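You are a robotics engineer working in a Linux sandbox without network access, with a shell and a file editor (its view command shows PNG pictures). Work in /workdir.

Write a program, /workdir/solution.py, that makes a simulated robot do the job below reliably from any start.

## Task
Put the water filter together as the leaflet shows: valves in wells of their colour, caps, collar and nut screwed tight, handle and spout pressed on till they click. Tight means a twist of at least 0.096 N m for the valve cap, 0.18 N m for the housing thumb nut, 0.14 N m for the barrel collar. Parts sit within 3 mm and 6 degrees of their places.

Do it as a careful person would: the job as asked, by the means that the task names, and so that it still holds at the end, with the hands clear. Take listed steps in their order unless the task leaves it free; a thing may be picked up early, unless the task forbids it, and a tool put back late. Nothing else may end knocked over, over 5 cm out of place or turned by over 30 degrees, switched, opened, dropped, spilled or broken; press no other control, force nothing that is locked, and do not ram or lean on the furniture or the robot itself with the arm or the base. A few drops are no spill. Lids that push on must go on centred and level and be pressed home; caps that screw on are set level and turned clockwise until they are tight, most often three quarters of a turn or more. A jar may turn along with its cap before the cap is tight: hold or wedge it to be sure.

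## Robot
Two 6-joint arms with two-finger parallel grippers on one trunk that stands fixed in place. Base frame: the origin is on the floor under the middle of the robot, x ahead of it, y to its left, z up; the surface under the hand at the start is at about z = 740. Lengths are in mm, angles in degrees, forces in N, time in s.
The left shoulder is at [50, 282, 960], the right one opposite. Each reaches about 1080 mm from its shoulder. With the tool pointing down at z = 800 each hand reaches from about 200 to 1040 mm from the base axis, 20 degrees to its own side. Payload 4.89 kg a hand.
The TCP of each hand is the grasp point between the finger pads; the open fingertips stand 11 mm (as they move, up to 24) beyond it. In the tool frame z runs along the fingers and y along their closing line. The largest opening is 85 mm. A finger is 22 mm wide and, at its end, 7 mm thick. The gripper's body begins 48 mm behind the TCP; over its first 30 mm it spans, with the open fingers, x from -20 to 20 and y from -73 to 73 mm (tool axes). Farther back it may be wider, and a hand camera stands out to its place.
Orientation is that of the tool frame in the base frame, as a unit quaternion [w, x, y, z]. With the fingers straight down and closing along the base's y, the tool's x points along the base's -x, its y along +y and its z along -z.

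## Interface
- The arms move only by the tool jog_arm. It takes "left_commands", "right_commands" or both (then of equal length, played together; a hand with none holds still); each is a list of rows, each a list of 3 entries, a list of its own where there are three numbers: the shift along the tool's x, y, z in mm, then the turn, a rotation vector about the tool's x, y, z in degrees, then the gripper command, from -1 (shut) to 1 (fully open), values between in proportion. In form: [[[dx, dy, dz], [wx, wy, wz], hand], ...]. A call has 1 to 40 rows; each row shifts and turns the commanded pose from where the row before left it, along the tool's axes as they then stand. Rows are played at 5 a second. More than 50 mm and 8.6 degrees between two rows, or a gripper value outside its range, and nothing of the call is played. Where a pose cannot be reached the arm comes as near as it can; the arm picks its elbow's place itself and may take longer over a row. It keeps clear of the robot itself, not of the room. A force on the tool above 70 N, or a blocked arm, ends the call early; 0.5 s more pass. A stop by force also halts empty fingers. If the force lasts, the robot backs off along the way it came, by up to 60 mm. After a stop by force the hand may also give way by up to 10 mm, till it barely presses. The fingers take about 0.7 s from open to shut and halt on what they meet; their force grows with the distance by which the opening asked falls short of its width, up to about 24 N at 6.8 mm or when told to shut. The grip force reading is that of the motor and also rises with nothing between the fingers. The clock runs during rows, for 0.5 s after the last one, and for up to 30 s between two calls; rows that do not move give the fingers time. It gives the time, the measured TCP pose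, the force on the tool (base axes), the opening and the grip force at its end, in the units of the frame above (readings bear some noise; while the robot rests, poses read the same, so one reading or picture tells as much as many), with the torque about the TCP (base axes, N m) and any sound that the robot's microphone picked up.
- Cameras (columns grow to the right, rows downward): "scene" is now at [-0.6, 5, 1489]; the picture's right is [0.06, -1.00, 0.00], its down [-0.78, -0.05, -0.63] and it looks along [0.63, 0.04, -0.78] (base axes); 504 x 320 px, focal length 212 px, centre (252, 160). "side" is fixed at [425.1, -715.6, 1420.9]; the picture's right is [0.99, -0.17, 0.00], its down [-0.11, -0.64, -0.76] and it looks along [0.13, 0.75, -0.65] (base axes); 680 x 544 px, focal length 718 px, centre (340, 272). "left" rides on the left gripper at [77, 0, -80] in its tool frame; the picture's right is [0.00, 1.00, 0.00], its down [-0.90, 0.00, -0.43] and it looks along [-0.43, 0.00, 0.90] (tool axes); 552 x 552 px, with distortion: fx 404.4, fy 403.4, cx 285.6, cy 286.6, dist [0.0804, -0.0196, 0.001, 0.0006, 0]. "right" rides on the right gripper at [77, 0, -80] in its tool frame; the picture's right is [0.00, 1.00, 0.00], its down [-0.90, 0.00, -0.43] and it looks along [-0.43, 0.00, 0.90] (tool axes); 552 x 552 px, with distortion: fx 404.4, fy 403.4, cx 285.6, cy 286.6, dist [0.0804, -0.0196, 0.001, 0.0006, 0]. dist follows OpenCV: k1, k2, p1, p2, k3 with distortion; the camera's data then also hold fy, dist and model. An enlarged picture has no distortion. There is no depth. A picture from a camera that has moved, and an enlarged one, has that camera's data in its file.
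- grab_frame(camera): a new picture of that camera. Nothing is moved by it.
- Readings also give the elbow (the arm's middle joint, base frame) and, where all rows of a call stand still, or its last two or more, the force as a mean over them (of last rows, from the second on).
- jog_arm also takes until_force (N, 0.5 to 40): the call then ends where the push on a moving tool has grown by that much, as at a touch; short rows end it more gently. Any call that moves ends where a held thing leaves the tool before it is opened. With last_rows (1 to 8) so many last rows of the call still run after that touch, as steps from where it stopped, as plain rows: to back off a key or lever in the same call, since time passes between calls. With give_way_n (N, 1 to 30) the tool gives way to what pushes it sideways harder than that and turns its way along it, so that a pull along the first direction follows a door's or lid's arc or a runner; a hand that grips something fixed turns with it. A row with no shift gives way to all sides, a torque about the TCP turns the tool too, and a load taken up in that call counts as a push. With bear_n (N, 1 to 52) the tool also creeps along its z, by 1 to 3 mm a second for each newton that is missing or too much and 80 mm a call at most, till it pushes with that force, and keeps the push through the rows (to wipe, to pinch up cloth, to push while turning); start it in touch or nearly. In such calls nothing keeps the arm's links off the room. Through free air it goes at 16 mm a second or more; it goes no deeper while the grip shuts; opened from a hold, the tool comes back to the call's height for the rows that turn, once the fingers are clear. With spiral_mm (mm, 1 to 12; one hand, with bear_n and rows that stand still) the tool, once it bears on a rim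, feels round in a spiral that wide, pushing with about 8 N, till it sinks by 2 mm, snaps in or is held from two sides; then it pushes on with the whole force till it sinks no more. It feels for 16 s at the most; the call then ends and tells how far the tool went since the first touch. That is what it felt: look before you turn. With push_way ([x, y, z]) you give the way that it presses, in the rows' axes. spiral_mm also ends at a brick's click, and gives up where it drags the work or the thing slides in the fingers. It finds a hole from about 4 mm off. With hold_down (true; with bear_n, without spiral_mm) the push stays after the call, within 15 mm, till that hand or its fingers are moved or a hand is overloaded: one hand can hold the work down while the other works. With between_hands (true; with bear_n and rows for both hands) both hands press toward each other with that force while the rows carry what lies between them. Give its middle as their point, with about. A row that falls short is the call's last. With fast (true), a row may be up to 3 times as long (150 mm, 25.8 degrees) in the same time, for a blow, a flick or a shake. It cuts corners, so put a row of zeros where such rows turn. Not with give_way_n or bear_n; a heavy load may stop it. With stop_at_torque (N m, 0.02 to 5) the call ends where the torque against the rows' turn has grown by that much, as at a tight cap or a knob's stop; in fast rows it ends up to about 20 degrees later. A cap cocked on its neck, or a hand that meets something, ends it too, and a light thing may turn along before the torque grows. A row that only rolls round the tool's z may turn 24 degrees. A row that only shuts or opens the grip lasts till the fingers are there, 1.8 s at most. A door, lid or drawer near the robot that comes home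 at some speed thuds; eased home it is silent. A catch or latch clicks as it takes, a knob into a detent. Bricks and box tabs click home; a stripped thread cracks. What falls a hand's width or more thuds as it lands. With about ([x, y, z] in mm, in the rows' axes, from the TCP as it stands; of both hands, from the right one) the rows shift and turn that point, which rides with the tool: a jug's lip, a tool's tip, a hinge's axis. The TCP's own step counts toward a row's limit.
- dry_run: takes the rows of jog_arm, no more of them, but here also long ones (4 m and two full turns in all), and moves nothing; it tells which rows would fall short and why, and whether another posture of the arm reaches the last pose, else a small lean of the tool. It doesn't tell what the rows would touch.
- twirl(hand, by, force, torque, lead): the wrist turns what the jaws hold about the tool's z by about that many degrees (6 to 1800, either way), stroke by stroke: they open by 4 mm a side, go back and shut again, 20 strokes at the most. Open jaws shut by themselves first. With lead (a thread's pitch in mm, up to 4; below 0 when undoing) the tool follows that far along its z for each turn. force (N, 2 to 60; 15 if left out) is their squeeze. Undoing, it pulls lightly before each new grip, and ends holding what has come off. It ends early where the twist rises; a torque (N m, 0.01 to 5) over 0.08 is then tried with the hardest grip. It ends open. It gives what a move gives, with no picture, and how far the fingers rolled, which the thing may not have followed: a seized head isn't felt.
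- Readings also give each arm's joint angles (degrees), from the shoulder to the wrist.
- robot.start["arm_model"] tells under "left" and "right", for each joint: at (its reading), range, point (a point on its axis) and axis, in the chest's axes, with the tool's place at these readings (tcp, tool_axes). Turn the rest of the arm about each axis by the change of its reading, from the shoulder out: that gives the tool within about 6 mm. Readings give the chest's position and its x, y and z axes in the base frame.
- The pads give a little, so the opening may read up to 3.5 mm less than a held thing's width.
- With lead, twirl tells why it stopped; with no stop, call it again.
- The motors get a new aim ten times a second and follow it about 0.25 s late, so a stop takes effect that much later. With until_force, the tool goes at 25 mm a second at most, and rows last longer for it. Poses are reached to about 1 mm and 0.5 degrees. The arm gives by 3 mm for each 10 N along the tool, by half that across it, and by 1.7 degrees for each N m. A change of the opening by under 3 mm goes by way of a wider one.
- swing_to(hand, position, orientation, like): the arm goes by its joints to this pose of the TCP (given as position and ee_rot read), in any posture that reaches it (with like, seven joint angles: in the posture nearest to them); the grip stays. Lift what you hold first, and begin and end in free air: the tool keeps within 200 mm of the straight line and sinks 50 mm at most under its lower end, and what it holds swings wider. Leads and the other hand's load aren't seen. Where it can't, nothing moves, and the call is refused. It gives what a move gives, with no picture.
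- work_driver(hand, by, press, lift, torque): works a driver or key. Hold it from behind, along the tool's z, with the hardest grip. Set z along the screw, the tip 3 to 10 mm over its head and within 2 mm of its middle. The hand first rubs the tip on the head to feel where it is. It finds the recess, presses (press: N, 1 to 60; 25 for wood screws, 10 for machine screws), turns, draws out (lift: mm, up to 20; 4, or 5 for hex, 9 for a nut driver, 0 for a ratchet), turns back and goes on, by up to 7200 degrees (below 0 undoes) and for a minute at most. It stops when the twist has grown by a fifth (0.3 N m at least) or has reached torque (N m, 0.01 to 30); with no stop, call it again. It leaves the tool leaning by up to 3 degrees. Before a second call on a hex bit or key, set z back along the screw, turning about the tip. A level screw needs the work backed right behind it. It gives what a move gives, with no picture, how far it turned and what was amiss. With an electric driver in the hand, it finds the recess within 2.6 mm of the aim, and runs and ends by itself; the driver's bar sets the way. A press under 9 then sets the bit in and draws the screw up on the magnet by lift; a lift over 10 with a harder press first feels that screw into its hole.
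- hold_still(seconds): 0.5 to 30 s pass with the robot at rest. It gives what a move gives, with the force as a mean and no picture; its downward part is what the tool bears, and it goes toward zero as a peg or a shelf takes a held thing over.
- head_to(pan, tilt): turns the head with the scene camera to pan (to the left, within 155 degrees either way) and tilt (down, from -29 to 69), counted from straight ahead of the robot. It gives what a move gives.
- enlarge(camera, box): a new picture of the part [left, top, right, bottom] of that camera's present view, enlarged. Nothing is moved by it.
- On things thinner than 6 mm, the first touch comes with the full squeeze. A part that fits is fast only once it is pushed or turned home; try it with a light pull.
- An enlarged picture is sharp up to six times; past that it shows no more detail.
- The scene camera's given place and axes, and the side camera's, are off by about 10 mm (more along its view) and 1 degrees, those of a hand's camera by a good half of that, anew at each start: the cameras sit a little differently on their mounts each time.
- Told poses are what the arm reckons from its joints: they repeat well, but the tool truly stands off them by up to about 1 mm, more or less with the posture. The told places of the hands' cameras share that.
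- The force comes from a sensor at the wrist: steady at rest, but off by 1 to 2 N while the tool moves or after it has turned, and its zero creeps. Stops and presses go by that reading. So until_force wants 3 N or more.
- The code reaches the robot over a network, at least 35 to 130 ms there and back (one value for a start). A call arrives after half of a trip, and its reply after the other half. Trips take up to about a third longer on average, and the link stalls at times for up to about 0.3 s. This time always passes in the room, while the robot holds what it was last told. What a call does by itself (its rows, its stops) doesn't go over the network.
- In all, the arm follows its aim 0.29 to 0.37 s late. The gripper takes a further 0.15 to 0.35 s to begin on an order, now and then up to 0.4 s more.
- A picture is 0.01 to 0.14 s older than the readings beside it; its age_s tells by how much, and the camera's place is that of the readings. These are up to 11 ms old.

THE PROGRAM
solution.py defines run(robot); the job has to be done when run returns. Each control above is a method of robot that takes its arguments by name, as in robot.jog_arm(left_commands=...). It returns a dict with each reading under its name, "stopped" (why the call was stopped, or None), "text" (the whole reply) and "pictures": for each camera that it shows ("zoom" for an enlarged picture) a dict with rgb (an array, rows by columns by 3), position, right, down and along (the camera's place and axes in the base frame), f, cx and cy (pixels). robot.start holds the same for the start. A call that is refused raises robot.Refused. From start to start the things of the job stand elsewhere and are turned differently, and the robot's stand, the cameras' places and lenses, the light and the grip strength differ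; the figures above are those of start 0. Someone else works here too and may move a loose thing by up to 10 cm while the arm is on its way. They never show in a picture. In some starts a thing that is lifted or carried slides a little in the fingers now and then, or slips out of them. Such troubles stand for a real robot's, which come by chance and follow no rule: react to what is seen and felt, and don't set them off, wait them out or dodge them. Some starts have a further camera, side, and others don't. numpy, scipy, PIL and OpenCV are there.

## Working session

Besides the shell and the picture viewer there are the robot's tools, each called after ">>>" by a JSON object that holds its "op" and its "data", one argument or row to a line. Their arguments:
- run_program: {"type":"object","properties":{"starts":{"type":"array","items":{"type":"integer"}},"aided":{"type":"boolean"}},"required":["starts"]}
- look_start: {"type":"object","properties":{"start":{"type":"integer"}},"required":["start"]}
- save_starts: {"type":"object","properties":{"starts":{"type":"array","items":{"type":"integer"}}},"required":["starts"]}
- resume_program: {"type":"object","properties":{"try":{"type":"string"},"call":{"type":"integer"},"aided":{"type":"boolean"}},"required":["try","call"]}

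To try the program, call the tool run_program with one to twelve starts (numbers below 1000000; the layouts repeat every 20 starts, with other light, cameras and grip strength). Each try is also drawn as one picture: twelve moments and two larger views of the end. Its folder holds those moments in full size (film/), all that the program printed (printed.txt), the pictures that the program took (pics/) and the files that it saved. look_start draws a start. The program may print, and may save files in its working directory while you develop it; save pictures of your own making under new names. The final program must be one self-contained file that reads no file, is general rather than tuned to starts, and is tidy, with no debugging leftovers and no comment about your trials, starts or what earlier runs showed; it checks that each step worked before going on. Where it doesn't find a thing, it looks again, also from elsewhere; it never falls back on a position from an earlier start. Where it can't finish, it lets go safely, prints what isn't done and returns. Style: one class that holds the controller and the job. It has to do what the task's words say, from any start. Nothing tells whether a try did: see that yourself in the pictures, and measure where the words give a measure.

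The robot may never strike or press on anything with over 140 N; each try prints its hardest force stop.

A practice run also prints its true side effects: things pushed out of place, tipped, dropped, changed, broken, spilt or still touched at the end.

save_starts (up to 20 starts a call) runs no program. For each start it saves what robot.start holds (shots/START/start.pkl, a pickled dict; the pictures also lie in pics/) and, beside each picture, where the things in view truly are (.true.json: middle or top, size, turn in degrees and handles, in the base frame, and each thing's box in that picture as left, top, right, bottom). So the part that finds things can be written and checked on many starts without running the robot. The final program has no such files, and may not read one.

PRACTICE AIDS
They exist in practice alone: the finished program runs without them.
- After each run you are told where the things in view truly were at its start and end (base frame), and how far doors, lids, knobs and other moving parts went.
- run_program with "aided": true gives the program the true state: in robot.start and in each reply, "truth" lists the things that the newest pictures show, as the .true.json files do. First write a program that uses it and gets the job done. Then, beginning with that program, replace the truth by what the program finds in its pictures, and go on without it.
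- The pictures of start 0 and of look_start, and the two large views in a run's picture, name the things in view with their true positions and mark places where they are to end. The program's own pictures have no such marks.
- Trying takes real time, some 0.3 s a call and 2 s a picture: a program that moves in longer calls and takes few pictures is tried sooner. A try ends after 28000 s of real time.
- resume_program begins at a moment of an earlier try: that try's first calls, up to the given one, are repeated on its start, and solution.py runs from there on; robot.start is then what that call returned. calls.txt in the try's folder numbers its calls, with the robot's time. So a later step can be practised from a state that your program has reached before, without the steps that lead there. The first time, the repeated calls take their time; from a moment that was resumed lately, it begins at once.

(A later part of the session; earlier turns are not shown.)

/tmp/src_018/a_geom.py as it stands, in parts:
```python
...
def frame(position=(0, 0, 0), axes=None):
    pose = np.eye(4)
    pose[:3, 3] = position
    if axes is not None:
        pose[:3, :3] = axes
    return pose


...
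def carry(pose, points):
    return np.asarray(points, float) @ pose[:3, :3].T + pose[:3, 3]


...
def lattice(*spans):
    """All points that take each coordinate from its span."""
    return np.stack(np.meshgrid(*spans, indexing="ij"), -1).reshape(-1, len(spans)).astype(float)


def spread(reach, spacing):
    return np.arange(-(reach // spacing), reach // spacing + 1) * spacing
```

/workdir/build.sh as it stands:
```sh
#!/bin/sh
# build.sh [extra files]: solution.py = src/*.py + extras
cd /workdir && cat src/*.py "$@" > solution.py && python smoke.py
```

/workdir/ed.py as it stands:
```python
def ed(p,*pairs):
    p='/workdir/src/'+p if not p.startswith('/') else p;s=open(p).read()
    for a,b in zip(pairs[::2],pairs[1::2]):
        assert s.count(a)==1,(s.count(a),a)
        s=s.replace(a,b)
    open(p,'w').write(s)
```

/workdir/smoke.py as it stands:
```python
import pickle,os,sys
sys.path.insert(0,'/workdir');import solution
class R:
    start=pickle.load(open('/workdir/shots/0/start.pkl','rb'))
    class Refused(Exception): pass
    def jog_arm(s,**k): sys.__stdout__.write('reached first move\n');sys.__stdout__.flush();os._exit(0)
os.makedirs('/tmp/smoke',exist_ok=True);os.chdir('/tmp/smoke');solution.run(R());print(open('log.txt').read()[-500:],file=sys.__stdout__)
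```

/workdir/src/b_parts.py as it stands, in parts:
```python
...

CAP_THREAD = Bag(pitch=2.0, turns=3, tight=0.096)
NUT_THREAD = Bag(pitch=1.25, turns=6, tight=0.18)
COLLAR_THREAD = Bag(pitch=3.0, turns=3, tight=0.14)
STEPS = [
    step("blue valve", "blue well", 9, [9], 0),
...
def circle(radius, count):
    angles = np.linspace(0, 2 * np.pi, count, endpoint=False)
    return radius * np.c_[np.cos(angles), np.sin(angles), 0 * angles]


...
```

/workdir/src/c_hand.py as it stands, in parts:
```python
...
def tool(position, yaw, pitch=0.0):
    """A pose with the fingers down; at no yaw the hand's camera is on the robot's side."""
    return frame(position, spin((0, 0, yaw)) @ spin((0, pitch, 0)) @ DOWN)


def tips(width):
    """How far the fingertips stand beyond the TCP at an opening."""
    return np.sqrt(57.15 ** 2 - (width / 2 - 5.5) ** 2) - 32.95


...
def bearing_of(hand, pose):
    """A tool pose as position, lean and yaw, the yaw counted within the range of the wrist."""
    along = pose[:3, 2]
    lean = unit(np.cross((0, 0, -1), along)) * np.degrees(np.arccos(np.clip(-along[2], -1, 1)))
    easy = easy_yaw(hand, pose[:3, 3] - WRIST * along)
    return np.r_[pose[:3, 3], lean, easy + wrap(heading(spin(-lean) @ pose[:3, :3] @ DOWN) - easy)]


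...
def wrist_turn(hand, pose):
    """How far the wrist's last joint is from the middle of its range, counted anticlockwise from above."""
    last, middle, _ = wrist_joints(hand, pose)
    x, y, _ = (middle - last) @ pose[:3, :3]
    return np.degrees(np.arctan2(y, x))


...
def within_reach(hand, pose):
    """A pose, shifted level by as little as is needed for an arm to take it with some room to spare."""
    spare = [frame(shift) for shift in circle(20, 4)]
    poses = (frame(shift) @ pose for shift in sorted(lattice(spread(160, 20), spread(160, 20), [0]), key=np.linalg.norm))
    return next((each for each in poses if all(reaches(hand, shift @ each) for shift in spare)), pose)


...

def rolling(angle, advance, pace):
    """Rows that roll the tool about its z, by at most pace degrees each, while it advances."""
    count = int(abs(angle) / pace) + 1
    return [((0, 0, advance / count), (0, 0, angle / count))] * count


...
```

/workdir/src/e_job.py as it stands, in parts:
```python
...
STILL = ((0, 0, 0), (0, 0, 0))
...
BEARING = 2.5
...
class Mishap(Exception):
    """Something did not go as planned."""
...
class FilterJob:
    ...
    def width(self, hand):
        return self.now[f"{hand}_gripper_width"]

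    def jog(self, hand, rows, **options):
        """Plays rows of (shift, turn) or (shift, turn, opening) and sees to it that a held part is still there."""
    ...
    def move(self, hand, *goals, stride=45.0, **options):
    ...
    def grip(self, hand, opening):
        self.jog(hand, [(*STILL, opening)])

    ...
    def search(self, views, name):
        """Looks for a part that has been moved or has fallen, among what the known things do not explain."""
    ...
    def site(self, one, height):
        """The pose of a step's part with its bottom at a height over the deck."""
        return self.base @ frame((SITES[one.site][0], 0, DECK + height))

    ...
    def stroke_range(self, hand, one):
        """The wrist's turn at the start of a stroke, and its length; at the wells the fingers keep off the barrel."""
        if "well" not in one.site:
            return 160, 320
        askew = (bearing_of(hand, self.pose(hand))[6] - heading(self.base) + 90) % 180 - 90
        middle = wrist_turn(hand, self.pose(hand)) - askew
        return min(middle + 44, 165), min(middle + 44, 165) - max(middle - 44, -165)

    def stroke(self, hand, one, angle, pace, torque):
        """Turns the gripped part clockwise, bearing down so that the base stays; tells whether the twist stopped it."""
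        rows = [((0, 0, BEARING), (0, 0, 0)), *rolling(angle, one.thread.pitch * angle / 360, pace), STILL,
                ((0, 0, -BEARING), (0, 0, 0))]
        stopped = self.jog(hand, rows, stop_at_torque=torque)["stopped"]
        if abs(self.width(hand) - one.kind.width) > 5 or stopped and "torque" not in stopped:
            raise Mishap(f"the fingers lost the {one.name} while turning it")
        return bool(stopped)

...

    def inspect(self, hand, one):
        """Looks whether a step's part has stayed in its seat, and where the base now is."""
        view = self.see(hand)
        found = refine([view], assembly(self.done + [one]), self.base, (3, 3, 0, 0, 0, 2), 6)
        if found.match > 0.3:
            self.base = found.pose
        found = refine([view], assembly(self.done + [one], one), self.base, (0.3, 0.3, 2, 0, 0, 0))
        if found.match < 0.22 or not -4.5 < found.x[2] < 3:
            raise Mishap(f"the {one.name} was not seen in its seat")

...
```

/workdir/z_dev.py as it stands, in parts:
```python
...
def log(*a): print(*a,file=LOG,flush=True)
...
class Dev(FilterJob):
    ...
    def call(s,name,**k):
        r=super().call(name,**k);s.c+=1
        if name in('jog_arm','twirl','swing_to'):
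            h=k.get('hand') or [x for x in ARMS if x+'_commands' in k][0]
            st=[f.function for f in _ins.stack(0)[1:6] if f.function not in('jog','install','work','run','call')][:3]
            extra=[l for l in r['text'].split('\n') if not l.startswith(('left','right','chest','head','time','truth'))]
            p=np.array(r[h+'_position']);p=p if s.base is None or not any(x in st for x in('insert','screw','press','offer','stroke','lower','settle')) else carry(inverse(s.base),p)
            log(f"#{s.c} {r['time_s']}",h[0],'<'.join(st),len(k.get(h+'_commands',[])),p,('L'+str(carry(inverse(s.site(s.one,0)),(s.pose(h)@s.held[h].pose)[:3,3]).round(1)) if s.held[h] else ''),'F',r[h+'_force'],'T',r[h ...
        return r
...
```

```bash
cd /workdir && cp -r src /tmp/src_030 && python - <<'E'
from ed import ed
s=open('src/e_job.py').read()
a=s.index("    def stroke(self, hand, one, angle, pace, torque):");b=s.index("    def inspect(self, hand, one):")
new='''    def twist(self, hand, one, rows, limit):
        """Plays rows that turn the gripped part, and tells the twist at their end, or the limit that stopped them."""
        reply = self.jog(hand, rows, stop_at_torque=limit)
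        if abs(self.width(hand) - one.kind.width) > 5 or reply["stopped"] and "torque" not in reply["stopped"]:
            raise Mishap(f"the fingers lost the {one.name} while turning it")
        return limit if reply["stopped"] else reply[f"{hand}_ft_torque"][2]

    def regrip(self, hand, one, start, left):
        """Takes a new hold, with the wrist at a stroke's start, of a part that has some degrees left to go."""
        pose, kind = self.pose(hand), one.kind
        height = self.site(one, one.seat + one.thread.pitch * left / 360 + kind.hold + tips(kind.width))[2, 3]
        self.jog(hand, [(*STILL, kind.width + 11), advancing(pose[2, 3] - height),
                        *rolling(wrist_turn(hand, pose) - start), (*STILL, 0)])

    def screw(self, hand, one, left):
        """Runs the held part some degrees down its thread, to shortly before its end, and tightens it."""
        middle = carry(self.pose(hand) @ self.held[hand].pose, (0, 0, one.kind.hold + tips(one.kind.width)))
        self.held[hand] = None
        self.grip(hand, one.kind.width + 11)
        self.move(hand, tool(middle, bearing_of(hand, self.pose(hand))[6]))
        start, span = self.stroke_range(hand, one)
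        for _ in range(40):
            if left < 50:
                break
            self.regrip(hand, one, start, left)
            stroke = rolling(min(span, left - 40), one.thread.pitch)
            self.twist(hand, one, [advancing(BEARING), *stroke, STILL, advancing(-BEARING)], 0.3 + span / 1000)
            left -= start - wrist_turn(hand, self.pose(hand))
        self.tighten(hand, one, start, span)

    def wring(self, hand, one, angle):
        """Turns the gripped part in small steps, no further than till it is firm; tells the greatest twist."""
        twists = [0.0]
        while angle > 0 and twists[-1] < one.thread.firm:
            turn = min(angle, 2 if twists[-1] > one.thread.tight else 4)
            twists.append(self.twist(hand, one, rolling(turn), 1.0))
            angle -= turn
        return max(twists)

    def tighten(self, hand, one, start, span):
        """Turns on until the part is firm or, if the fingers slip before that, has been tight in many strokes."""
        peaks = []
        for count in range(20):
            back = 7 * (count % 4)
            self.regrip(hand, one, start - back, 0)
            peaks.append(self.wring(hand, one, min(span - back, 60)))
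            if peaks[-1] >= one.thread.firm or sum(peak > one.thread.tight + 0.025 for peak in peaks) == 8:
                return
        raise Mishap(f"the {one.name} does not get tight")

'''
open('src/e_job.py','w').write(s[:a]+new+s[b:])
ed('c_hand.py','''def rolling(angle, advance, pace):
    """Rows that roll the tool about its z, by at most pace degrees each, while it advances."""
    count = int(abs(angle) / pace) + 1
    return [((0, 0, advance / count), (0, 0, angle / count))] * count
''','''def rolling(angle, pitch=0.0):
    """Rows that roll the tool about its z, while it follows a thread's pitch."""
    count = int(abs(angle) / 23.9) + 1
    return [((0, 0, pitch * angle / count / 360), (0, 0, angle / count))] * count


def advancing(by):
    """A row that shifts the tool along its z."""
    return (0, 0, by), (0, 0, 0)
''',
'''    spare = [frame(shift) for shift in circle(20, 4)]
    poses = (frame(shift) @ pose for shift in sorted(lattice(spread(160, 20), spread(160, 20), [0]), key=np.linalg.norm))
''','''    spare, shifts = [frame(shift) for shift in circle(20, 4)], lattice(spread(160, 20), spread(160, 20), [0])
    poses = (frame(shift) @ pose for shift in sorted(shifts, key=np.linalg.norm))
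''')
ed('b_parts.py','''CAP_THREAD = Bag(pitch=2.0, turns=3, tight=0.096)
NUT_THREAD = Bag(pitch=1.25, turns=6, tight=0.18)
COLLAR_THREAD = Bag(pitch=3.0, turns=3, tight=0.14)
''','''# Twists in N m: tight is what the job asks for, firm what shows that the part is hard against its seat.
CAP_THREAD = Bag(pitch=2.0, turns=3, tight=0.096, firm=0.26)
NUT_THREAD = Bag(pitch=1.25, turns=6, tight=0.18, firm=0.46)
COLLAR_THREAD = Bag(pitch=3.0, turns=3, tight=0.14, firm=0.34)
''')
E
grep -n "rolling\|wind_back\|stroke(" src/*.py; awk 'length>120{print FILENAME": "FNR}' src/*.py; ./sec.sh 019_start219 10 2>/dev/null | head -5;  ./sec.sh 015_start219 10 | cut -c1-200 | head -40; grep -h "stroke<screw" runs/019_*/log.txt | grep -c stopped;  grep -h "stroke<screw" runs/019_*/log.txt | grep stopped | cut -c1-260 | head -20
```

```text
src/c_hand.py:107:def rolling(angle, pitch=0.0):
src/e_job.py:605:                        *rolling(wrist_turn(hand, pose) - start), (*STILL, 0)])
src/e_job.py:618:            stroke = rolling(min(span, left - 40), one.thread.pitch)
src/e_job.py:628:            twists.append(self.twist(hand, one, rolling(turn), 1.0))
===== housing thumb nut rod
plan right housing thumb nut [ 257.2 -239.   740. ] tilt 0 aim 39 head -0 cost 11.8 open 46 lean 5 w 30
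#291 628.5 l move<soar<park 16 [ 400.1  482.4 1090.7]  F [-1.0, -1.3, 0.5] T [0.23, -0.12, -0.04] w 66.9 0.1 j6 -33.6 
#292 631.7 r move<travel<pick 12 [ 258.6 -238.9  954.7]  F [-0.1, -0.4, 0.5] T [0.13, -0.01, -0.03] w 84.7 0.1 j6 2.4 
  pic 56 pick
#294 633.9 r move<pick<pick 6 [ 259.3 -238.4  804.6]  F [-0.1, -1.0, 1.0] T [0.18, 0.01, -0.01] w 46.0 0.1 j6 2.3 
  pic 57 pick
  fit pick [-0.13 -0.28 -0.   -0.    0.    0.01] m 0.54 sh 1.00
#296 636.6 r move<pick<pick 9 [ 259.4 -239.1  769.9]  F [-0.1, 0.3, -0.3] T [-0.07, -0.02, -0.01] w 46.0 0.0 j6 1.7 
#297 638.2 r grip<pick<pick 1 [ 259.5 -239.1  770. ]  F [0.0, 0.2, -0.5] T [-0.04, 0.0, -0.01] w 29.3 19.5 j6 1.7 
#298 640.0 r move<fetch 5 [ 258.7 -239.1  794.2] L[-327.2  258.7   -1.8] F [0.1, 0.2, -1.0] T [-0.05, 0.02, -0.03] w 29.3 19.7 j6 1.7 
#299 645.4 r move<travel<offer 23 [ 74.51  -9.12 175.  ] L[  9.   -7.5 119. ] F [-0.4, 1.1, -2.2] T [-0.23, -0.09, -0.03] w 29.3 20.1 j6 -8.2 
  pic 58 offer
  hold [-0.31 -0.21  0.28] [0. 0. 0.]
  fit offer [ 0.06  0.89  0.   -0.    0.   -0.  ] m 0.67 sh 0.68
#301 647.1 r move<offer 3 [ 65.01  -1.64 161.5 ] L[ -0.7  -0.2 105.2] F [-0.3, 1.0, -1.5] T [-0.19, -0.05, -0.01] w 29.3 20.0 j6 -8.8 
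#302 648.5 r sink<lower<insert 3 [ 65.23  -1.7  156.  ] L[-0.5 -0.2 99.7] F [-0.1, -0.1, -0.5] T [-0.01, -0.02, -0.01] w 29.3 19.8 j6 -8.7 
#303 649.4 r settle<insert 1 [ 65.24  -1.8  156.1 ] L[-0.5 -0.3 99.8] F [0.0, 0.3, -0.6] T [-0.06, -0.01, 0.0] w 29.3 19.6 j6 -8.7 
#304 650.4 r settle<insert 1 [ 66.19  -1.41 156.3 ] L[  0.5   0.1 100. ] F [0.2, 0.1, -0.6] T [-0.03, 0.01, 0.0] w 29.3 19.7 j6 -8.7 
#305 651.3 r settle<insert 1 [ 66.09  -1.43 156.3 ] L[  0.4   0.  100. ] F [-0.2, 0.3, -0.6] T [-0.07, -0.04, 0.0] w 29.3 19.7 j6 -8.7 
#306 652.3 r settle<insert 1 [ 65.36  -1.88 155.8 ] L[-0.3 -0.4 99.5] F [-0.2, 0.2, -0.6] T [-0.03, 0.0, 0.0] w 29.3 20.3 j6 -8.8 
#307 654.6 r sink<lower<insert 6 [ 65.19  -1.5  147.2 ] L[-0.5 -0.  90.9] F [0.2, 0.0, -1.1] T [0.07, 0.03, -0.02] w 29.3 19.5 j6 -8.8 STOP 6 the force
#308 655.9 r grip<screw 1 [ 65.19  -1.5  147.3 ]  F [0.6, -0.1, -0.2] T [0.0, 0.04, -0.01] w 41.4 0.1 j6 -8.8 
#309 657.3 r move<screw 3 [ 63.2    0.35 146.6 ]  F [0.8, -0.1, 0.1] T [0.03, 0.06, 0.01] w 41.4 0.1 j6 -9.1 
#310 660.7 r screw<persist 9 [ 63.29   0.37 147.5 ]  F [-0.3, 3.3, -2.5] T [-0.42, -0.15, 0.01] w 29.3 19.7 j6 -160.1 
#311 664.9 r stroke<screw 17 [ 63.16   0.04 146.3 ]  F [1.8, -6.2, 7.2] T [1.32, 0.51, 0.04] w 29.3 20.3 j6 159.9 
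#312 670.0 r screw<persist 16 [ 63.35   0.08 146.3 ]  F [0.0, 1.7, 0.3] T [0.05, 0.05, 0.0] w 30.0 19.9 j6 -160.2 
#313 674.2 r stroke<screw 17 [ 63.59  -0.08 145.2 ]  F [0.8, -6.0, 9.3] T [1.24, 0.43, 0.07] w 30.0 19.9 j6 159.9 
#314 679.4 r screw<persist 16 [ 63.65   0.13 144.5 ]  F [-0.2, 0.5, 0.0] T [0.02, 0.0, 0.0] w 29.6 19.4 j6 -159.7 
#315 683.5 r stroke<screw 17 [ 63.27  -0.04 143.2 ]  F [1.1, -6.1, 7.1] T [1.24, 0.44, 0.06] w 29.6 19.7 j6 159.9 
#316 688.9 r screw<persist 16 [ 63.49  -0.1  144.2 ]  F [-0.1, 0.6, 0.2] T [-0.02, 0.03, 0.01] w 29.3 20.4 j6 -159.8 
#317 693.1 r stroke<screw 17 [ 63.59  -0.08 143.1 ]  F [0.8, -6.3, 7.3] T [1.26, 0.38, 0.08] w 29.3 19.7 j6 160.1 
#318 698.0 r screw<persist 16 [ 63.62  -0.28 143.2 ]  F [-0.2, -0.6, -0.1] T [0.07, -0.05, 0.0] w 30.0 19.8 j6 -159.7 
#319 702.2 r stroke<screw 17 [ 63.72  -0.26 142.  ]  F [1.4, -6.3, 6.7] T [1.24, 0.42, 0.05] w 30.0 19.7 j6 160.3 
#320 707.5 r screw<persist 16 [ 63.56  -0.49 140.4 ]  F [0.2, -0.3, 0.2] T [-0.09, -0.01, 0.02] w 29.6 19.6 j6 -159.9 
#321 711.7 r stroke<screw 17 [ 63.96  -0.42 139.1 ]  F [1.5, -6.6, 7.1] T [1.29, 0.4, 0.07] w 29.6 20.1 j6 159.9 
#322 717.0 r screw<persist 16 [ 63.7   -0.16 140.4 ]  F [0.5, -0.8, 0.2] T [-0.05, 0.03, 0.01] w 29.3 19.6 j6 -159.7 
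#323 720.2 r stroke<screw 12 [ 63.43   0.19 139.6 ]  F [1.0, -3.8, 4.3] T [0.81, 0.18, 0.04] w 29.3 19.9 j6 40.1 
#324 723.7 r tighten<screw 12 [ 63.61  -0.18 139.  ]  F [-0.5, -0.1, 0.2] T [0.04, -0.11, -0.02] w 41.4 0.1 j6 -160.0 
#325 725.5 r tighten<screw 3 [ 63.51  -0.2  139.1 ]  F [-0.2, -0.8, 0.5] T [0.07, -0.05, 0.0] w 30.0 19.5 j6 -160.0 
0
```

```bash
cd /workdir && sed -i "s/'offer','stroke','lower'/'offer','twist','regrip','lower'/" z_dev.py && ./build.sh z_dev.py && cat > tight2.py <<'E'
import re,sys,glob
for pat in sys.argv[2:]:
  for f in sorted(glob.glob(f'runs/{pat}/log.txt')):
    for s in open(f).read().split('=====')[1:]:
        name=s.split('\n')[0].strip()
        if sys.argv[1] not in name: continue
        st=[];g=0
        for l in s.split('\n'):
            if 'regrip<tighten' in l: st.append([]);g=re.search(r' w \S+ (\S+)',l).group(1)
            if 'twist<wring' in l: st[-1].append(9.99 if 'STOP' in l else float(re.search(r'T \[.*?, .*?, (.*?)\]',l).group(1)))
        print(f.split('/')[1][-3:],'g',g,'peaks',*[round(100*max(x)) for x in st],'| last',*[round(100*t) for t in sum(st,[])[-12:]])
E
```

```text
reached first move
```

>>> {"op": "run_program", "data": {
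  "starts": [220,221,222,223,224,225,226,227,228,229,230,239]
}}

```text
start 220: the program ran to its end; ended at 1120 s after 640 calls; force stops 0; side effects: none; picture: runs/031_start220/film.png
truly, at the start (base frame, mm): filter base middle [616.0, -50.0, 801.0], turned -89.0 degrees; red valve middle [523.0, 103.0, 751.0], turned -133.0 degrees; blue valve middle [749.0, -7.0, 751.0], turned -108.0 degrees; seal middle [507.0, -141.0, 760.0], turned -123.0 degrees; seal middle [469.0, -200.0, 760.0], turned -123.0 degrees; carbon core middle [743.0, -52.0, 775.0], turned 64.0 degrees; ceramic element middle [713.0, -148.0, 775.0], turned -143.0 degrees; filter housing middle [466.0, -294.0, 782.0], turned -79.0 degrees; piston middle [701.0, 170.0, 806.0], turned -65.0 degrees; valve cap middle [457.0, 319.0, 753.0], turned -60.0 degrees; valve cap middle [518.0, 15.0, 753.0], turned 80.0 degrees; housing thumb nut middle [602.0, -247.0, 747.0], turned -63.0 degrees; barrel collar middle [569.0, 232.0, 748.0], turned -54.0 degrees; pump handle middle [426.0, 93.0, 756.0], turned -54.0 degrees; spout middle [636.0, -321.0, 771.0], turned -77.0 degrees; piston stand middle [701.0, 170.0, 752.0], turned -65.0 degrees
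truly, at the end (base frame, mm): filter base middle [616.0, -50.0, 801.0], turned -89.0 degrees; red valve middle [614.0, 63.0, 777.0], turned -162.0 degrees; blue valve middle [616.0, -57.0, 777.0], turned -57.0 degrees; seal middle [617.0, -121.0, 768.0], turned 156.0 degrees; seal middle [617.0, -121.0, 843.0], turned 110.0 degrees; carbon core middle [617.0, -121.0, 806.0], turned -4.0 degrees; ceramic element middle [617.0, -121.0, 806.0], turned 140.0 degrees; filter housing middle [617.0, -120.0, 808.0], turned -157.0 degrees; piston middle [615.0, 3.0, 822.0], turned -104.0 degrees; valve cap middle [614.0, 63.0, 780.0], turned -103.0 degrees; valve cap middle [616.0, -57.0, 780.0], turned -178.0 degrees; housing thumb nut middle [617.0, -121.0, 857.0], turned 81.0 degrees; barrel collar middle [615.0, 3.0, 840.0], turned -93.0 degrees; pump handle middle [615.0, 3.0, 881.0], turned -74.0 degrees; spout middle [618.0, -198.0, 801.0], turned -89.0 degrees
ceramic element: the ceramic element is no longer where it was
done 14 1119.6

start 221: the program ran to its end; ended at 1040 s after 653 calls; force stops 0; side effects: none; picture: runs/031_start221/film.png
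truly, at the start (base frame, mm): filter base middle [514.0, -76.0, 801.0], turned 81.0 degrees; red valve middle [646.0, 231.0, 751.0], turned 40.0 degrees; blue valve middle [424.0, -47.0, 751.0], turned -117.0 degrees; seal middle [368.0, -149.0, 760.0], turned -74.0 degrees; seal middle [387.0, -217.0, 760.0], turned -74.0 degrees; carbon core middle [322.0, -295.0, 775.0], turned 98.0 degrees; ceramic element middle [433.0, -298.0, 775.0], turned -92.0 degrees; filter housing middle [611.0, -312.0, 782.0], turned 149.0 degrees; piston middle [577.0, 242.0, 806.0], turned -107.0 degrees; valve cap middle [390.0, 233.0, 753.0], turned 167.0 degrees; valve cap middle [383.0, 298.0, 753.0], turned 67.0 degrees; housing thumb nut middle [376.0, -318.0, 747.0], turned 3.0 degrees; barrel collar middle [536.0, 379.0, 748.0], turned 119.0 degrees; pump handle middle [377.0, 108.0, 756.0], turned 38.0 degrees; spout middle [523.0, 160.0, 771.0], turned 31.0 degrees; piston stand middle [577.0, 242.0, 752.0], turned -107.0 degrees
truly, at the end (base frame, mm): filter base middle [513.0, -76.0, 801.0], turned 81.0 degrees; red valve middle [496.0, -188.0, 777.0], turned -9.0 degrees; blue valve middle [515.0, -69.0, 777.0], turned -146.0 degrees; seal middle [524.0, -6.0, 843.0], turned -82.0 degrees; seal middle [524.0, -6.0, 768.0], turned -3.0 degrees; carbon core middle [525.0, -6.0, 806.0], turned 140.0 degrees; ceramic element middle [524.0, -7.0, 806.0], turned -66.0 degrees; filter housing middle [524.0, -6.0, 808.0], turned 160.0 degrees; piston middle [505.0, -129.0, 822.0], turned -66.0 degrees; valve cap middle [514.0, -69.0, 780.0], turned 147.0 degrees; valve cap middle [496.0, -188.0, 780.0], turned -172.0 degrees; housing thumb nut middle [524.0, -6.0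, 857.0], turned -35.0 degrees; barrel collar middle [505.0, -129.0, 840.0], turned 150.0 degrees; pump handle middle [505.0, -129.0, 881.0], turned 29.0 degrees; spout middle [536.0, 70.0, 801.0], turned 81.0 degrees
done 14 1039.8

start 222: the program ran to its end; ended at 1206 s after 587 calls; force stops 0; side effects: none; picture: runs/031_start222/film.png
truly, at the start (base frame, mm): filter base middle [604.0, -5.0, 801.0], turned -92.0 degrees; red valve middle [395.0, 415.0, 751.0], turned 118.0 degrees; blue valve middle [434.0, 261.0, 751.0], turned -3.0 degrees; seal middle [397.0, -51.0, 760.0], turned -70.0 degrees; seal middle [421.0, -117.0, 760.0], turned -70.0 degrees; carbon core middle [515.0, -259.0, 775.0], turned -14.0 degrees; ceramic element middle [508.0, -170.0, 775.0], turned -157.0 degrees; filter housing middle [380.0, -347.0, 782.0], turned -158.0 degrees; piston middle [702.0, 172.0, 806.0], turned -76.0 degrees; valve cap middle [490.0, 203.0, 753.0], turned 0.0 degrees; valve cap middle [596.0, 184.0, 753.0], turned 3.0 degrees; housing thumb nut middle [427.0, -207.0, 747.0], turned -172.0 degrees; barrel collar middle [415.0, 319.0, 748.0], turned 162.0 degrees; pump handle middle [639.0, 261.0, 756.0], turned 128.0 degrees; spout middle [417.0, -271.0, 771.0], turned 41.0 degrees; piston stand middle [702.0, 172.0, 752.0], turned -76.0 degrees
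truly, at the end (base frame, mm): filter base middle [604.0, -5.0, 801.0], turned -92.0 degrees; red valve middle [608.0, 109.0, 777.0], turned 47.0 degrees; blue valve middle [604.0, -12.0, 777.0], turned -12.0 degrees; seal middle [602.0, -76.0, 768.0], turned -104.0 degrees; seal middle [602.0, -76.0, 843.0], turned -71.0 degrees; carbon core middle [602.0, -76.0, 806.0], turned 35.0 degrees; ceramic element middle [603.0, -76.0, 806.0], turned -126.0 degrees; filter housing middle [602.0, -76.0, 808.0], turned -116.0 degrees; piston middle [606.0, 48.0, 822.0], turned -17.0 degrees; valve cap middle [604.0, -12.0, 780.0], turned 139.0 degrees; valve cap middle [607.0, 108.0, 780.0], turned 12.0 degrees; housing thumb nut middle [602.0, -75.0, 857.0], turned 98.0 degrees; barrel collar middle [606.0, 48.0, 840.0], turned -163.0 degrees; pump handle middle [606.0, 48.0, 881.0], turned 174.0 degrees; spout middle [600.0, -152.0, 801.0], turned -91.0 degrees
blue valve: the blue valve slipped out of the fingers
spout: the spout slipped out of the fingers
done 14 1205.5

start 223: the program ran to its end; ended at 1123 s after 643 calls; force stops 0; side effects: none; picture: runs/031_start223/film.png
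truly, at the start (base frame, mm): filter base middle [646.0, -6.0, 801.0], turned 76.0 degrees; red valve middle [825.0, -47.0, 751.0], turned 91.0 degrees; blue valve middle [650.0, 179.0, 751.0], turned 78.0 degrees; seal middle [522.0, -89.0, 760.0], turned -90.0 degrees; seal middle [522.0, -159.0, 760.0], turned -90.0 degrees; carbon core middle [476.0, -234.0, 775.0], turned 107.0 degrees; ceramic element middle [615.0, -347.0, 775.0], turned -77.0 degrees; filter housing middle [797.0, -291.0, 782.0], turned 26.0 degrees; piston middle [783.0, 205.0, 806.0], turned -78.0 degrees; valve cap middle [680.0, 327.0, 753.0], turned 75.0 degrees; valve cap middle [875.0, 338.0, 753.0], turned 156.0 degrees; housing thumb nut middle [764.0, -125.0, 747.0], turned 26.0 degrees; barrel collar middle [503.0, 80.0, 748.0], turned 78.0 degrees; pump handle middle [499.0, 316.0, 756.0], turned -34.0 degrees; spout middle [512.0, 201.0, 771.0], turned 170.0 degrees; seal rest middle [522.0, -124.0, 753.0], turned -90.0 degrees
truly, at the end (base frame, mm): filter base middle [645.0, -6.0, 801.0], turned 75.0 degrees; red valve middle [616.0, -116.0, 777.0], turned -143.0 degrees; blue valve middle [647.0, 1.0, 777.0], turned 104.0 degrees; seal middle [662.0, 62.0, 768.0], turned 20.0 degrees; seal middle [663.0, 62.0, 843.0], turned -46.0 degrees; carbon core middle [663.0, 63.0, 806.0], turned 133.0 degrees; ceramic element middle [663.0, 62.0, 806.0], turned -46.0 degrees; filter housing middle [663.0, 63.0, 808.0], turned 33.0 degrees; piston middle [632.0, -58.0, 822.0], turned -33.0 degrees; valve cap middle [647.0, 1.0, 780.0], turned 11.0 degrees; valve cap middle [617.0, -115.0, 780.0], turned -88.0 degrees; housing thumb nut middle [663.0, 63.0, 857.0], turned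 -28.0 degrees; barrel collar middle [632.0, -57.0, 840.0], turned 53.0 degrees; pump handle middle [632.0, -58.0, 881.0], turned 1.0 degrees; spout middle [682.0, 137.0, 801.0], turned 76.0 degrees
done 14 1122.5

start 224: the program ran to its end; ended at 1092 s after 672 calls; force stops 0; side effects: none; picture: runs/031_start224/film.png
truly, at the start (base frame, mm): filter base middle [590.0, 94.0, 801.0], turned -83.0 degrees; red valve middle [325.0, 111.0, 751.0], turned 133.0 degrees; blue valve middle [431.0, 73.0, 751.0], turned 38.0 degrees; seal middle [384.0, -37.0, 760.0], turned -94.0 degrees; seal middle [379.0, -107.0, 760.0], turned -94.0 degrees; carbon core middle [560.0, -123.0, 775.0], turned -115.0 degrees; ceramic element middle [632.0, -154.0, 775.0], turned -144.0 degrees; filter housing middle [460.0, -140.0, 782.0], turned -90.0 degrees; piston middle [607.0, 348.0, 806.0], turned -126.0 degrees; valve cap middle [385.0, 259.0, 753.0], turned -139.0 degrees; valve cap middle [324.0, 172.0, 753.0], turned 40.0 degrees; housing thumb nut middle [497.0, 93.0, 747.0], turned 70.0 degrees; barrel collar middle [402.0, 418.0, 748.0], turned 92.0 degrees; pump handle middle [504.0, 474.0, 756.0], turned 30.0 degrees; spout middle [387.0, -234.0, 771.0], turned 49.0 degrees; seal rest middle [381.0, -72.0, 753.0], turned -94.0 degrees
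truly, at the end (base frame, mm): filter base middle [590.0, 94.0, 801.0], turned -84.0 degrees; red valve middle [577.0, 206.0, 777.0], turned 110.0 degrees; blue valve middle [590.0, 87.0, 777.0], turned -155.0 degrees; seal middle [598.0, 24.0, 843.0], turned -128.0 degrees; seal middle [598.0, 24.0, 768.0], turned -88.0 degrees; carbon core middle [598.0, 23.0, 806.0], turned -178.0 degrees; ceramic element middle [598.0, 23.0, 806.0], turned 134.0 degrees; filter housing middle [598.0, 24.0, 808.0], turned -125.0 degrees; piston middle [584.0, 146.0, 822.0], turned -179.0 degrees; valve cap middle [577.0, 206.0, 780.0], turned -179.0 degrees; valve cap middle [590.0, 87.0, 780.0], turned -163.0 degrees; housing thumb nut middle [598.0, 23.0, 857.0], turned -43.0 degrees; barrel collar middle [584.0, 147.0, 840.0], turned 29.0 degrees; pump handle middle [584.0, 146.0, 881.0], turned -83.0 degrees; spout middle [606.0, -53.0, 801.0], turned -83.0 degrees; piston stand middle [607.0, 348.0, 752.0], turned -126.0 degrees
ceramic element: the ceramic element is no longer where it was
done 14 1091.6

start 225: the program ran to its end; ended at 1295 s after 755 calls; force stops 0; side effects: none; picture: runs/031_start225/film.png
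truly, at the start (base frame, mm): filter base middle [444.0, 46.0, 801.0], turned -87.0 degrees; red valve middle [357.0, -200.0, 751.0], turned 3.0 degrees; blue valve middle [244.0, -2.0, 751.0], turned 39.0 degrees; seal middle [319.0, -28.0, 760.0], turned -90.0 degrees; seal middle [319.0, -98.0, 760.0], turned -90.0 degrees; carbon core middle [597.0, 66.0, 775.0], turned -124.0 degrees; ceramic element middle [568.0, -265.0, 775.0], turned -2.0 degrees; filter housing middle [543.0, 149.0, 782.0], turned 145.0 degrees; piston middle [524.0, 323.0, 806.0], turned -60.0 degrees; valve cap middle [606.0, 249.0, 753.0], turned -124.0 degrees; valve cap middle [272.0, 164.0, 753.0], turned 107.0 degrees; housing thumb nut middle [348.0, 189.0, 747.0], turned -72.0 degrees; barrel collar middle [423.0, 489.0, 748.0], turned -106.0 degrees; pump handle middle [313.0, 266.0, 756.0], turned 156.0 degrees; spout middle [413.0, 272.0, 771.0], turned 151.0 degrees; piston stand middle [524.0, 324.0, 752.0], turned -60.0 degrees
truly, at the end (base frame, mm): filter base middle [444.0, 46.0, 801.0], turned -88.0 degrees; red valve middle [439.0, 159.0, 777.0], turned 6.0 degrees; blue valve middle [445.0, 39.0, 777.0], turned 142.0 degrees; seal middle [447.0, -25.0, 768.0], turned 173.0 degrees; seal middle [447.0, -24.0, 843.0], turned 158.0 degrees; carbon core middle [447.0, -24.0, 806.0], turned -152.0 degrees; ceramic element middle [447.0, -24.0, 806.0], turned -70.0 degrees; filter housing middle [447.0, -24.0, 808.0], turned 73.0 degrees; piston middle [442.0, 100.0, 822.0], turned -109.0 degrees; valve cap middle [439.0, 159.0, 780.0], turned 172.0 degrees; valve cap middle [444.0, 39.0, 780.0], turned 173.0 degrees; housing thumb nut middle [447.0, -25.0, 857.0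], turned 144.0 degrees; barrel collar middle [442.0, 99.0, 840.0], turned 176.0 degrees; pump handle middle [442.0, 100.0, 881.0], turned 78.0 degrees; spout middle [450.0, -101.0, 801.0], turned -87.0 degrees; piston stand middle [524.0, 323.0, 752.0], turned -60.0 degrees
filter housing: the filter housing is no longer where it was
housing thumb nut: the housing thumb nut slipped out of the fingers
done 14 1295.0

start 226: the program ran to its end; ended at 1233 s after 685 calls; force stops 0; side effects: none; picture: runs/031_start226/film.png
truly, at the start (base frame, mm): filter base middle [591.0, 81.0, 801.0], turned -65.0 degrees; red valve middle [370.0, 243.0, 751.0], turned 79.0 degrees; blue valve middle [366.0, 188.0, 751.0], turned -17.0 degrees; seal middle [439.0, 3.0, 760.0], turned -90.0 degrees; seal middle [440.0, -67.0, 760.0], turned -90.0 degrees; carbon core middle [419.0, 161.0, 775.0], turned -21.0 degrees; ceramic element middle [358.0, 54.0, 775.0], turned -11.0 degrees; filter housing middle [527.0, -303.0, 782.0], turned 96.0 degrees; piston middle [568.0, 308.0, 806.0], turned -59.0 degrees; valve cap middle [630.0, 389.0, 753.0], turned -86.0 degrees; valve cap middle [568.0, 431.0, 753.0], turned 74.0 degrees; housing thumb nut middle [374.0, -185.0, 747.0], turned 89.0 degrees; barrel collar middle [481.0, 477.0, 748.0], turned 41.0 degrees; pump handle middle [608.0, 528.0, 756.0], turned -178.0 degrees; spout middle [349.0, -66.0, 771.0], turned -22.0 degrees; piston stand middle [568.0, 308.0, 752.0], turned -59.0 degrees
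truly, at the end (base frame, mm): filter base middle [590.0, 81.0, 801.0], turned -65.0 degrees; red valve middle [542.0, 184.0, 777.0], turned 64.0 degrees; blue valve middle [594.0, 75.0, 777.0], turned 79.0 degrees; seal middle [621.0, 18.0, 843.0], turned -112.0 degrees; seal middle [620.0, 17.0, 768.0], turned -70.0 degrees; carbon core middle [620.0, 17.0, 806.0], turned -26.0 degrees; ceramic element middle [621.0, 17.0, 806.0], turned -19.0 degrees; filter housing middle [621.0, 17.0, 808.0], turned 53.0 degrees; piston middle [567.0, 130.0, 822.0], turned -84.0 degrees; valve cap middle [593.0, 75.0, 780.0], turned -21.0 degrees; valve cap middle [542.0, 184.0, 780.0], turned 28.0 degrees; housing thumb nut middle [621.0, 17.0, 857.0], turned 34.0 degrees; barrel collar middle [568.0, 129.0, 840.0], turned -12.0 degrees; pump handle middle [567.0, 130.0, 881.0], turned 47.0 degrees; spout middle [653.0, -52.0, 801.0], turned -66.0 degrees; piston stand middle [568.0, 308.0, 752.0], turned -59.0 degrees
filter housing: the filter housing is no longer where it was
done 14 1233.2

start 227: the program ran to its end; ended at 1088 s after 673 calls; force stops 0; side effects: none; picture: runs/031_start227/film.png
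truly, at the start (base frame, mm): filter base middle [431.0, 70.0, 801.0], turned -91.0 degrees; red valve middle [257.0, 105.0, 751.0], turned 161.0 degrees; blue valve middle [467.0, 352.0, 751.0], turned -151.0 degrees; seal middle [329.0, -46.0, 760.0], turned -85.0 degrees; seal middle [336.0, -115.0, 760.0], turned -85.0 degrees; carbon core middle [503.0, 195.0, 775.0], turned -23.0 degrees; ceramic element middle [498.0, -166.0, 775.0], turned 161.0 degrees; filter housing middle [578.0, -2.0, 782.0], turned 13.0 degrees; piston middle [505.0, 275.0, 806.0], turned -96.0 degrees; valve cap middle [364.0, 382.0, 753.0], turned -10.0 degrees; valve cap middle [408.0, 269.0, 753.0], turned -110.0 degrees; housing thumb nut middle [250.0, -182.0, 747.0], turned -68.0 degrees; barrel collar middle [315.0, 296.0, 748.0], turned -81.0 degrees; pump handle middle [605.0, 310.0, 756.0], turned 98.0 degrees; spout middle [328.0, 139.0, 771.0], turned 110.0 degrees; leaflet middle [728.0, 2.0, 873.0], turned -89.0 degrees
truly, at the end (base frame, mm): filter base middle [431.0, 69.0, 801.0], turned -91.0 degrees; red valve middle [433.0, 183.0, 777.0], turned 149.0 degrees; blue valve middle [431.0, 62.0, 777.0], turned -25.0 degrees; seal middle [429.0, -2.0, 768.0], turned 12.0 degrees; seal middle [429.0, -2.0, 843.0], turned -89.0 degrees; carbon core middle [429.0, -2.0, 806.0], turned 65.0 degrees; ceramic element middle [430.0, -3.0, 806.0], turned -172.0 degrees; filter housing middle [429.0, -2.0, 808.0], turned 1.0 degrees; piston middle [432.0, 121.0, 822.0], turned -47.0 degrees; valve cap middle [430.0, 62.0, 780.0], turned 88.0 degrees; valve cap middle [433.0, 182.0, 780.0], turned -151.0 degrees; housing thumb nut middle [429.0, -2.0, 857.0], turned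 -136.0 degrees; barrel collar middle [432.0, 122.0, 840.0], turned -31.0 degrees; pump handle middle [432.0, 121.0, 881.0], turned 127.0 degrees; spout middle [428.0, -79.0, 801.0], turned -90.0 degrees; piston stand middle [505.0, 275.0, 752.0], turned -96.0 degrees
blue valve: the blue valve is no longer where it was
done 14 1087.9

start 228: the program ran to its end; ended at 994 s after 515 calls; force stops 0; side effects: none; picture: runs/031_start228/film.png
truly, at the start (base frame, mm): filter base middle [658.0, 64.0, 801.0], turned -97.0 degrees; red valve middle [811.0, 349.0, 751.0], turned -58.0 degrees; blue valve middle [843.0, 296.0, 751.0], turned 11.0 degrees; seal middle [541.0, -39.0, 760.0], turned -90.0 degrees; seal middle [541.0, -109.0, 760.0], turned -90.0 degrees; carbon core middle [661.0, -131.0, 775.0], turned 98.0 degrees; ceramic element middle [527.0, -266.0, 775.0], turned 169.0 degrees; filter housing middle [716.0, -285.0, 782.0], turned -175.0 degrees; piston middle [644.0, 292.0, 806.0], turned -82.0 degrees; valve cap middle [442.0, 249.0, 753.0], turned -22.0 degrees; valve cap middle [482.0, 133.0, 753.0], turned -167.0 degrees; housing thumb nut middle [748.0, -58.0, 747.0], turned 84.0 degrees; barrel collar middle [567.0, 397.0, 748.0], turned -10.0 degrees; pump handle middle [501.0, 308.0, 756.0], turned 179.0 degrees; spout middle [762.0, 213.0, 771.0], turned 172.0 degrees; piston stand middle [644.0, 292.0, 752.0], turned -82.0 degrees
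truly, at the end (base frame, mm): filter base middle [658.0, 64.0, 801.0], turned -97.0 degrees; red valve middle [671.0, 176.0, 777.0], turned -145.0 degrees; blue valve middle [657.0, 58.0, 777.0], turned 165.0 degrees; seal middle [649.0, -7.0, 843.0], turned -95.0 degrees; seal middle [650.0, -7.0, 768.0], turned -97.0 degrees; carbon core middle [649.0, -7.0, 806.0], turned 130.0 degrees; ceramic element middle [650.0, -7.0, 806.0], turned -159.0 degrees; filter housing middle [650.0, -7.0, 808.0], turned -150.0 degrees; piston middle [664.0, 116.0, 822.0], turned -39.0 degrees; valve cap middle [671.0, 176.0, 780.0], turned -79.0 degrees; valve cap middle [657.0, 57.0, 780.0], turned -24.0 degrees; housing thumb nut middle [650.0, -7.0, 857.0], turned 33.0 degrees; barrel collar middle [664.0, 117.0, 840.0], turned 24.0 degrees; pump handle middle [664.0, 116.0, 881.0], turned -148.0 degrees; spout middle [641.0, -83.0, 801.0], turned -97.0 degrees
pump handle: the pump handle is no longer where it was
done 14 994.3

start 229: the program ran to its end; ended at 897 s after 463 calls; force stops 0; side effects: none; picture: runs/031_start229/film.png
truly, at the start (base frame, mm): filter base middle [514.0, -44.0, 801.0], turned -92.0 degrees; red valve middle [415.0, 92.0, 751.0], turned -47.0 degrees; blue valve middle [633.0, -250.0, 751.0], turned -159.0 degrees; seal middle [356.0, -160.0, 760.0], turned -67.0 degrees; seal middle [383.0, -224.0, 760.0], turned -67.0 degrees; carbon core middle [438.0, -90.0, 775.0], turned -26.0 degrees; ceramic element middle [629.0, -175.0, 775.0], turned -157.0 degrees; filter housing middle [653.0, 6.0, 782.0], turned 163.0 degrees; piston middle [448.0, 225.0, 806.0], turned -92.0 degrees; valve cap middle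 [363.0, 48.0, 753.0], turned 17.0 degrees; valve cap middle [432.0, 142.0, 753.0], turned 105.0 degrees; housing thumb nut middle [478.0, -298.0, 747.0], turned 165.0 degrees; barrel collar middle [363.0, 298.0, 748.0], turned 176.0 degrees; pump handle middle [619.0, -83.0, 756.0], turned -169.0 degrees; spout middle [353.0, 118.0, 771.0], turned 180.0 degrees; piston stand middle [448.0, 225.0, 752.0], turned -92.0 degrees
truly, at the end (base frame, mm): filter base middle [513.0, -44.0, 801.0], turned -92.0 degrees; red valve middle [518.0, 68.0, 777.0], turned -30.0 degrees; blue valve middle [513.0, -51.0, 777.0], turned -92.0 degrees; seal middle [510.0, -116.0, 843.0], turned -53.0 degrees; seal middle [510.0, -115.0, 768.0], turned 5.0 degrees; carbon core middle [510.0, -115.0, 806.0], turned -10.0 degrees; ceramic element middle [510.0, -114.0, 806.0], turned -127.0 degrees; filter housing middle [511.0, -115.0, 808.0], turned -143.0 degrees; piston middle [516.0, 9.0, 822.0], turned -34.0 degrees; valve cap middle [513.0, -51.0, 780.0], turned 84.0 degrees; valve cap middle [518.0, 69.0, 780.0], turned 22.0 degrees; housing thumb nut middle [510.0, -115.0, 857.0], turned 142.0 degrees; barrel collar middle [516.0, 9.0, 840.0], turned -137.0 degrees; pump handle middle [516.0, 9.0, 881.0], turned 178.0 degrees; spout middle [507.0, -192.0, 801.0], turned -92.0 degrees; piston stand middle [448.0, 225.0, 752.0], turned -92.0 degrees
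done 14 896.9

start 230: the program ran to its end; ended at 1031 s after 520 calls; force stops 0; side effects: none; picture: runs/031_start230/film.png
truly, at the start (base frame, mm): filter base middle [530.0, 95.0, 801.0], turned -75.0 degrees; red valve middle [393.0, 73.0, 751.0], turned 22.0 degrees; blue valve middle [246.0, -28.0, 751.0], turned 147.0 degrees; seal middle [308.0, 21.0, 760.0], turned -79.0 degrees; seal middle [321.0, -48.0, 760.0], turned -79.0 degrees; carbon core middle [322.0, -145.0, 775.0], turned 165.0 degrees; ceramic element middle [393.0, -246.0, 775.0], turned 169.0 degrees; filter housing middle [621.0, -146.0, 782.0], turned -90.0 degrees; piston middle [390.0, 288.0, 806.0], turned -92.0 degrees; valve cap middle [321.0, 506.0, 753.0], turned 50.0 degrees; valve cap middle [264.0, 322.0, 753.0], turned 16.0 degrees; housing thumb nut middle [529.0, -250.0, 747.0], turned 69.0 degrees; barrel collar middle [537.0, 427.0, 748.0], turned 52.0 degrees; pump handle middle [554.0, 301.0, 756.0], turned -110.0 degrees; spout middle [402.0, -124.0, 771.0], turned 135.0 degrees; leaflet middle [775.0, 48.0, 873.0], turned -86.0 degrees
truly, at the end (base frame, mm): filter base middle [528.0, 95.0, 801.0], turned -75.0 degrees; red valve middle [498.0, 204.0, 777.0], turned 4.0 degrees; blue valve middle [530.0, 88.0, 777.0], turned -149.0 degrees; seal middle [547.0, 27.0, 768.0], turned -79.0 degrees; seal middle [547.0, 27.0, 843.0], turned -76.0 degrees; carbon core middle [546.0, 27.0, 806.0], turned 179.0 degrees; ceramic element middle [547.0, 27.0, 806.0], turned 117.0 degrees; filter housing middle [547.0, 27.0, 808.0], turned -149.0 degrees; valve cap middle [530.0, 89.0, 780.0], turned 27.0 degrees; valve cap middle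 [499.0, 204.0, 780.0], turned -68.0 degrees; housing thumb nut middle [547.0, 27.0, 857.0], turned -31.0 degrees; barrel collar middle [514.0, 147.0, 840.0], turned -3.0 degrees; pump handle middle [514.0, 146.0, 881.0], turned -146.0 degrees; spout middle [567.0, -47.0, 801.0], turned -74.0 degrees; piston stand middle [390.0, 288.0, 752.0], turned -92.0 degrees
valve cap: the valve cap is no longer where it was
done 14 1031.2

start 239: the program ran to its end; ended at 1257 s after 705 calls; force stops 0; side effects: none; picture: runs/031_start239/film.png
truly, at the start (base frame, mm): filter base middle [560.0, -37.0, 801.0], turned 79.0 degrees; red valve middle [261.0, 308.0, 751.0], turned -59.0 degrees; blue valve middle [313.0, -80.0, 751.0], turned 20.0 degrees; seal middle [404.0, -140.0, 760.0], turned -95.0 degrees; seal middle [397.0, -210.0, 760.0], turned -95.0 degrees; carbon core middle [512.0, -349.0, 775.0], turned -107.0 degrees; ceramic element middle [441.0, -419.0, 775.0], turned 85.0 degrees; filter housing middle [428.0, 31.0, 782.0], turned 90.0 degrees; piston middle [566.0, 172.0, 806.0], turned -99.0 degrees; valve cap middle [509.0, 309.0, 753.0], turned -64.0 degrees; valve cap middle [369.0, 354.0, 753.0], turned 67.0 degrees; housing thumb nut middle [257.0, -240.0, 747.0], turned -151.0 degrees; barrel collar middle [427.0, 224.0, 748.0], turned -152.0 degrees; pump handle middle [338.0, 96.0, 756.0], turned 166.0 degrees; spout middle [279.0, 198.0, 771.0], turned -11.0 degrees; piston stand middle [566.0, 172.0, 752.0], turned -99.0 degrees
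truly, at the end (base frame, mm): filter base middle [561.0, -38.0, 801.0], turned 79.0 degrees; blue valve middle [562.0, -31.0, 777.0], turned -71.0 degrees; seal middle [574.0, 32.0, 768.0], turned -8.0 degrees; seal middle [574.0, 32.0, 843.0], turned -98.0 degrees; carbon core middle [574.0, 32.0, 806.0], turned -69.0 degrees; ceramic element middle [574.0, 32.0, 806.0], turned 127.0 degrees; filter housing middle [575.0, 32.0, 808.0], turned 127.0 degrees; piston middle [551.0, -90.0, 822.0], turned -50.0 degrees; valve cap middle [562.0, -31.0, 780.0], turned -145.0 degrees; valve cap middle [539.0, -148.0, 780.0], turned 157.0 degrees; housing thumb nut middle [574.0, 32.0, 857.0], turned 147.0 degrees; barrel collar middle [550.0, -90.0, 840.0], turned -103.0 degrees; pump handle middle [551.0, -90.0, 881.0], turned 155.0 degrees; spout middle [589.0, 107.0, 801.0], turned 79.0 degrees
valve cap: the valve cap is no longer where it was
done 14 1257.1
```

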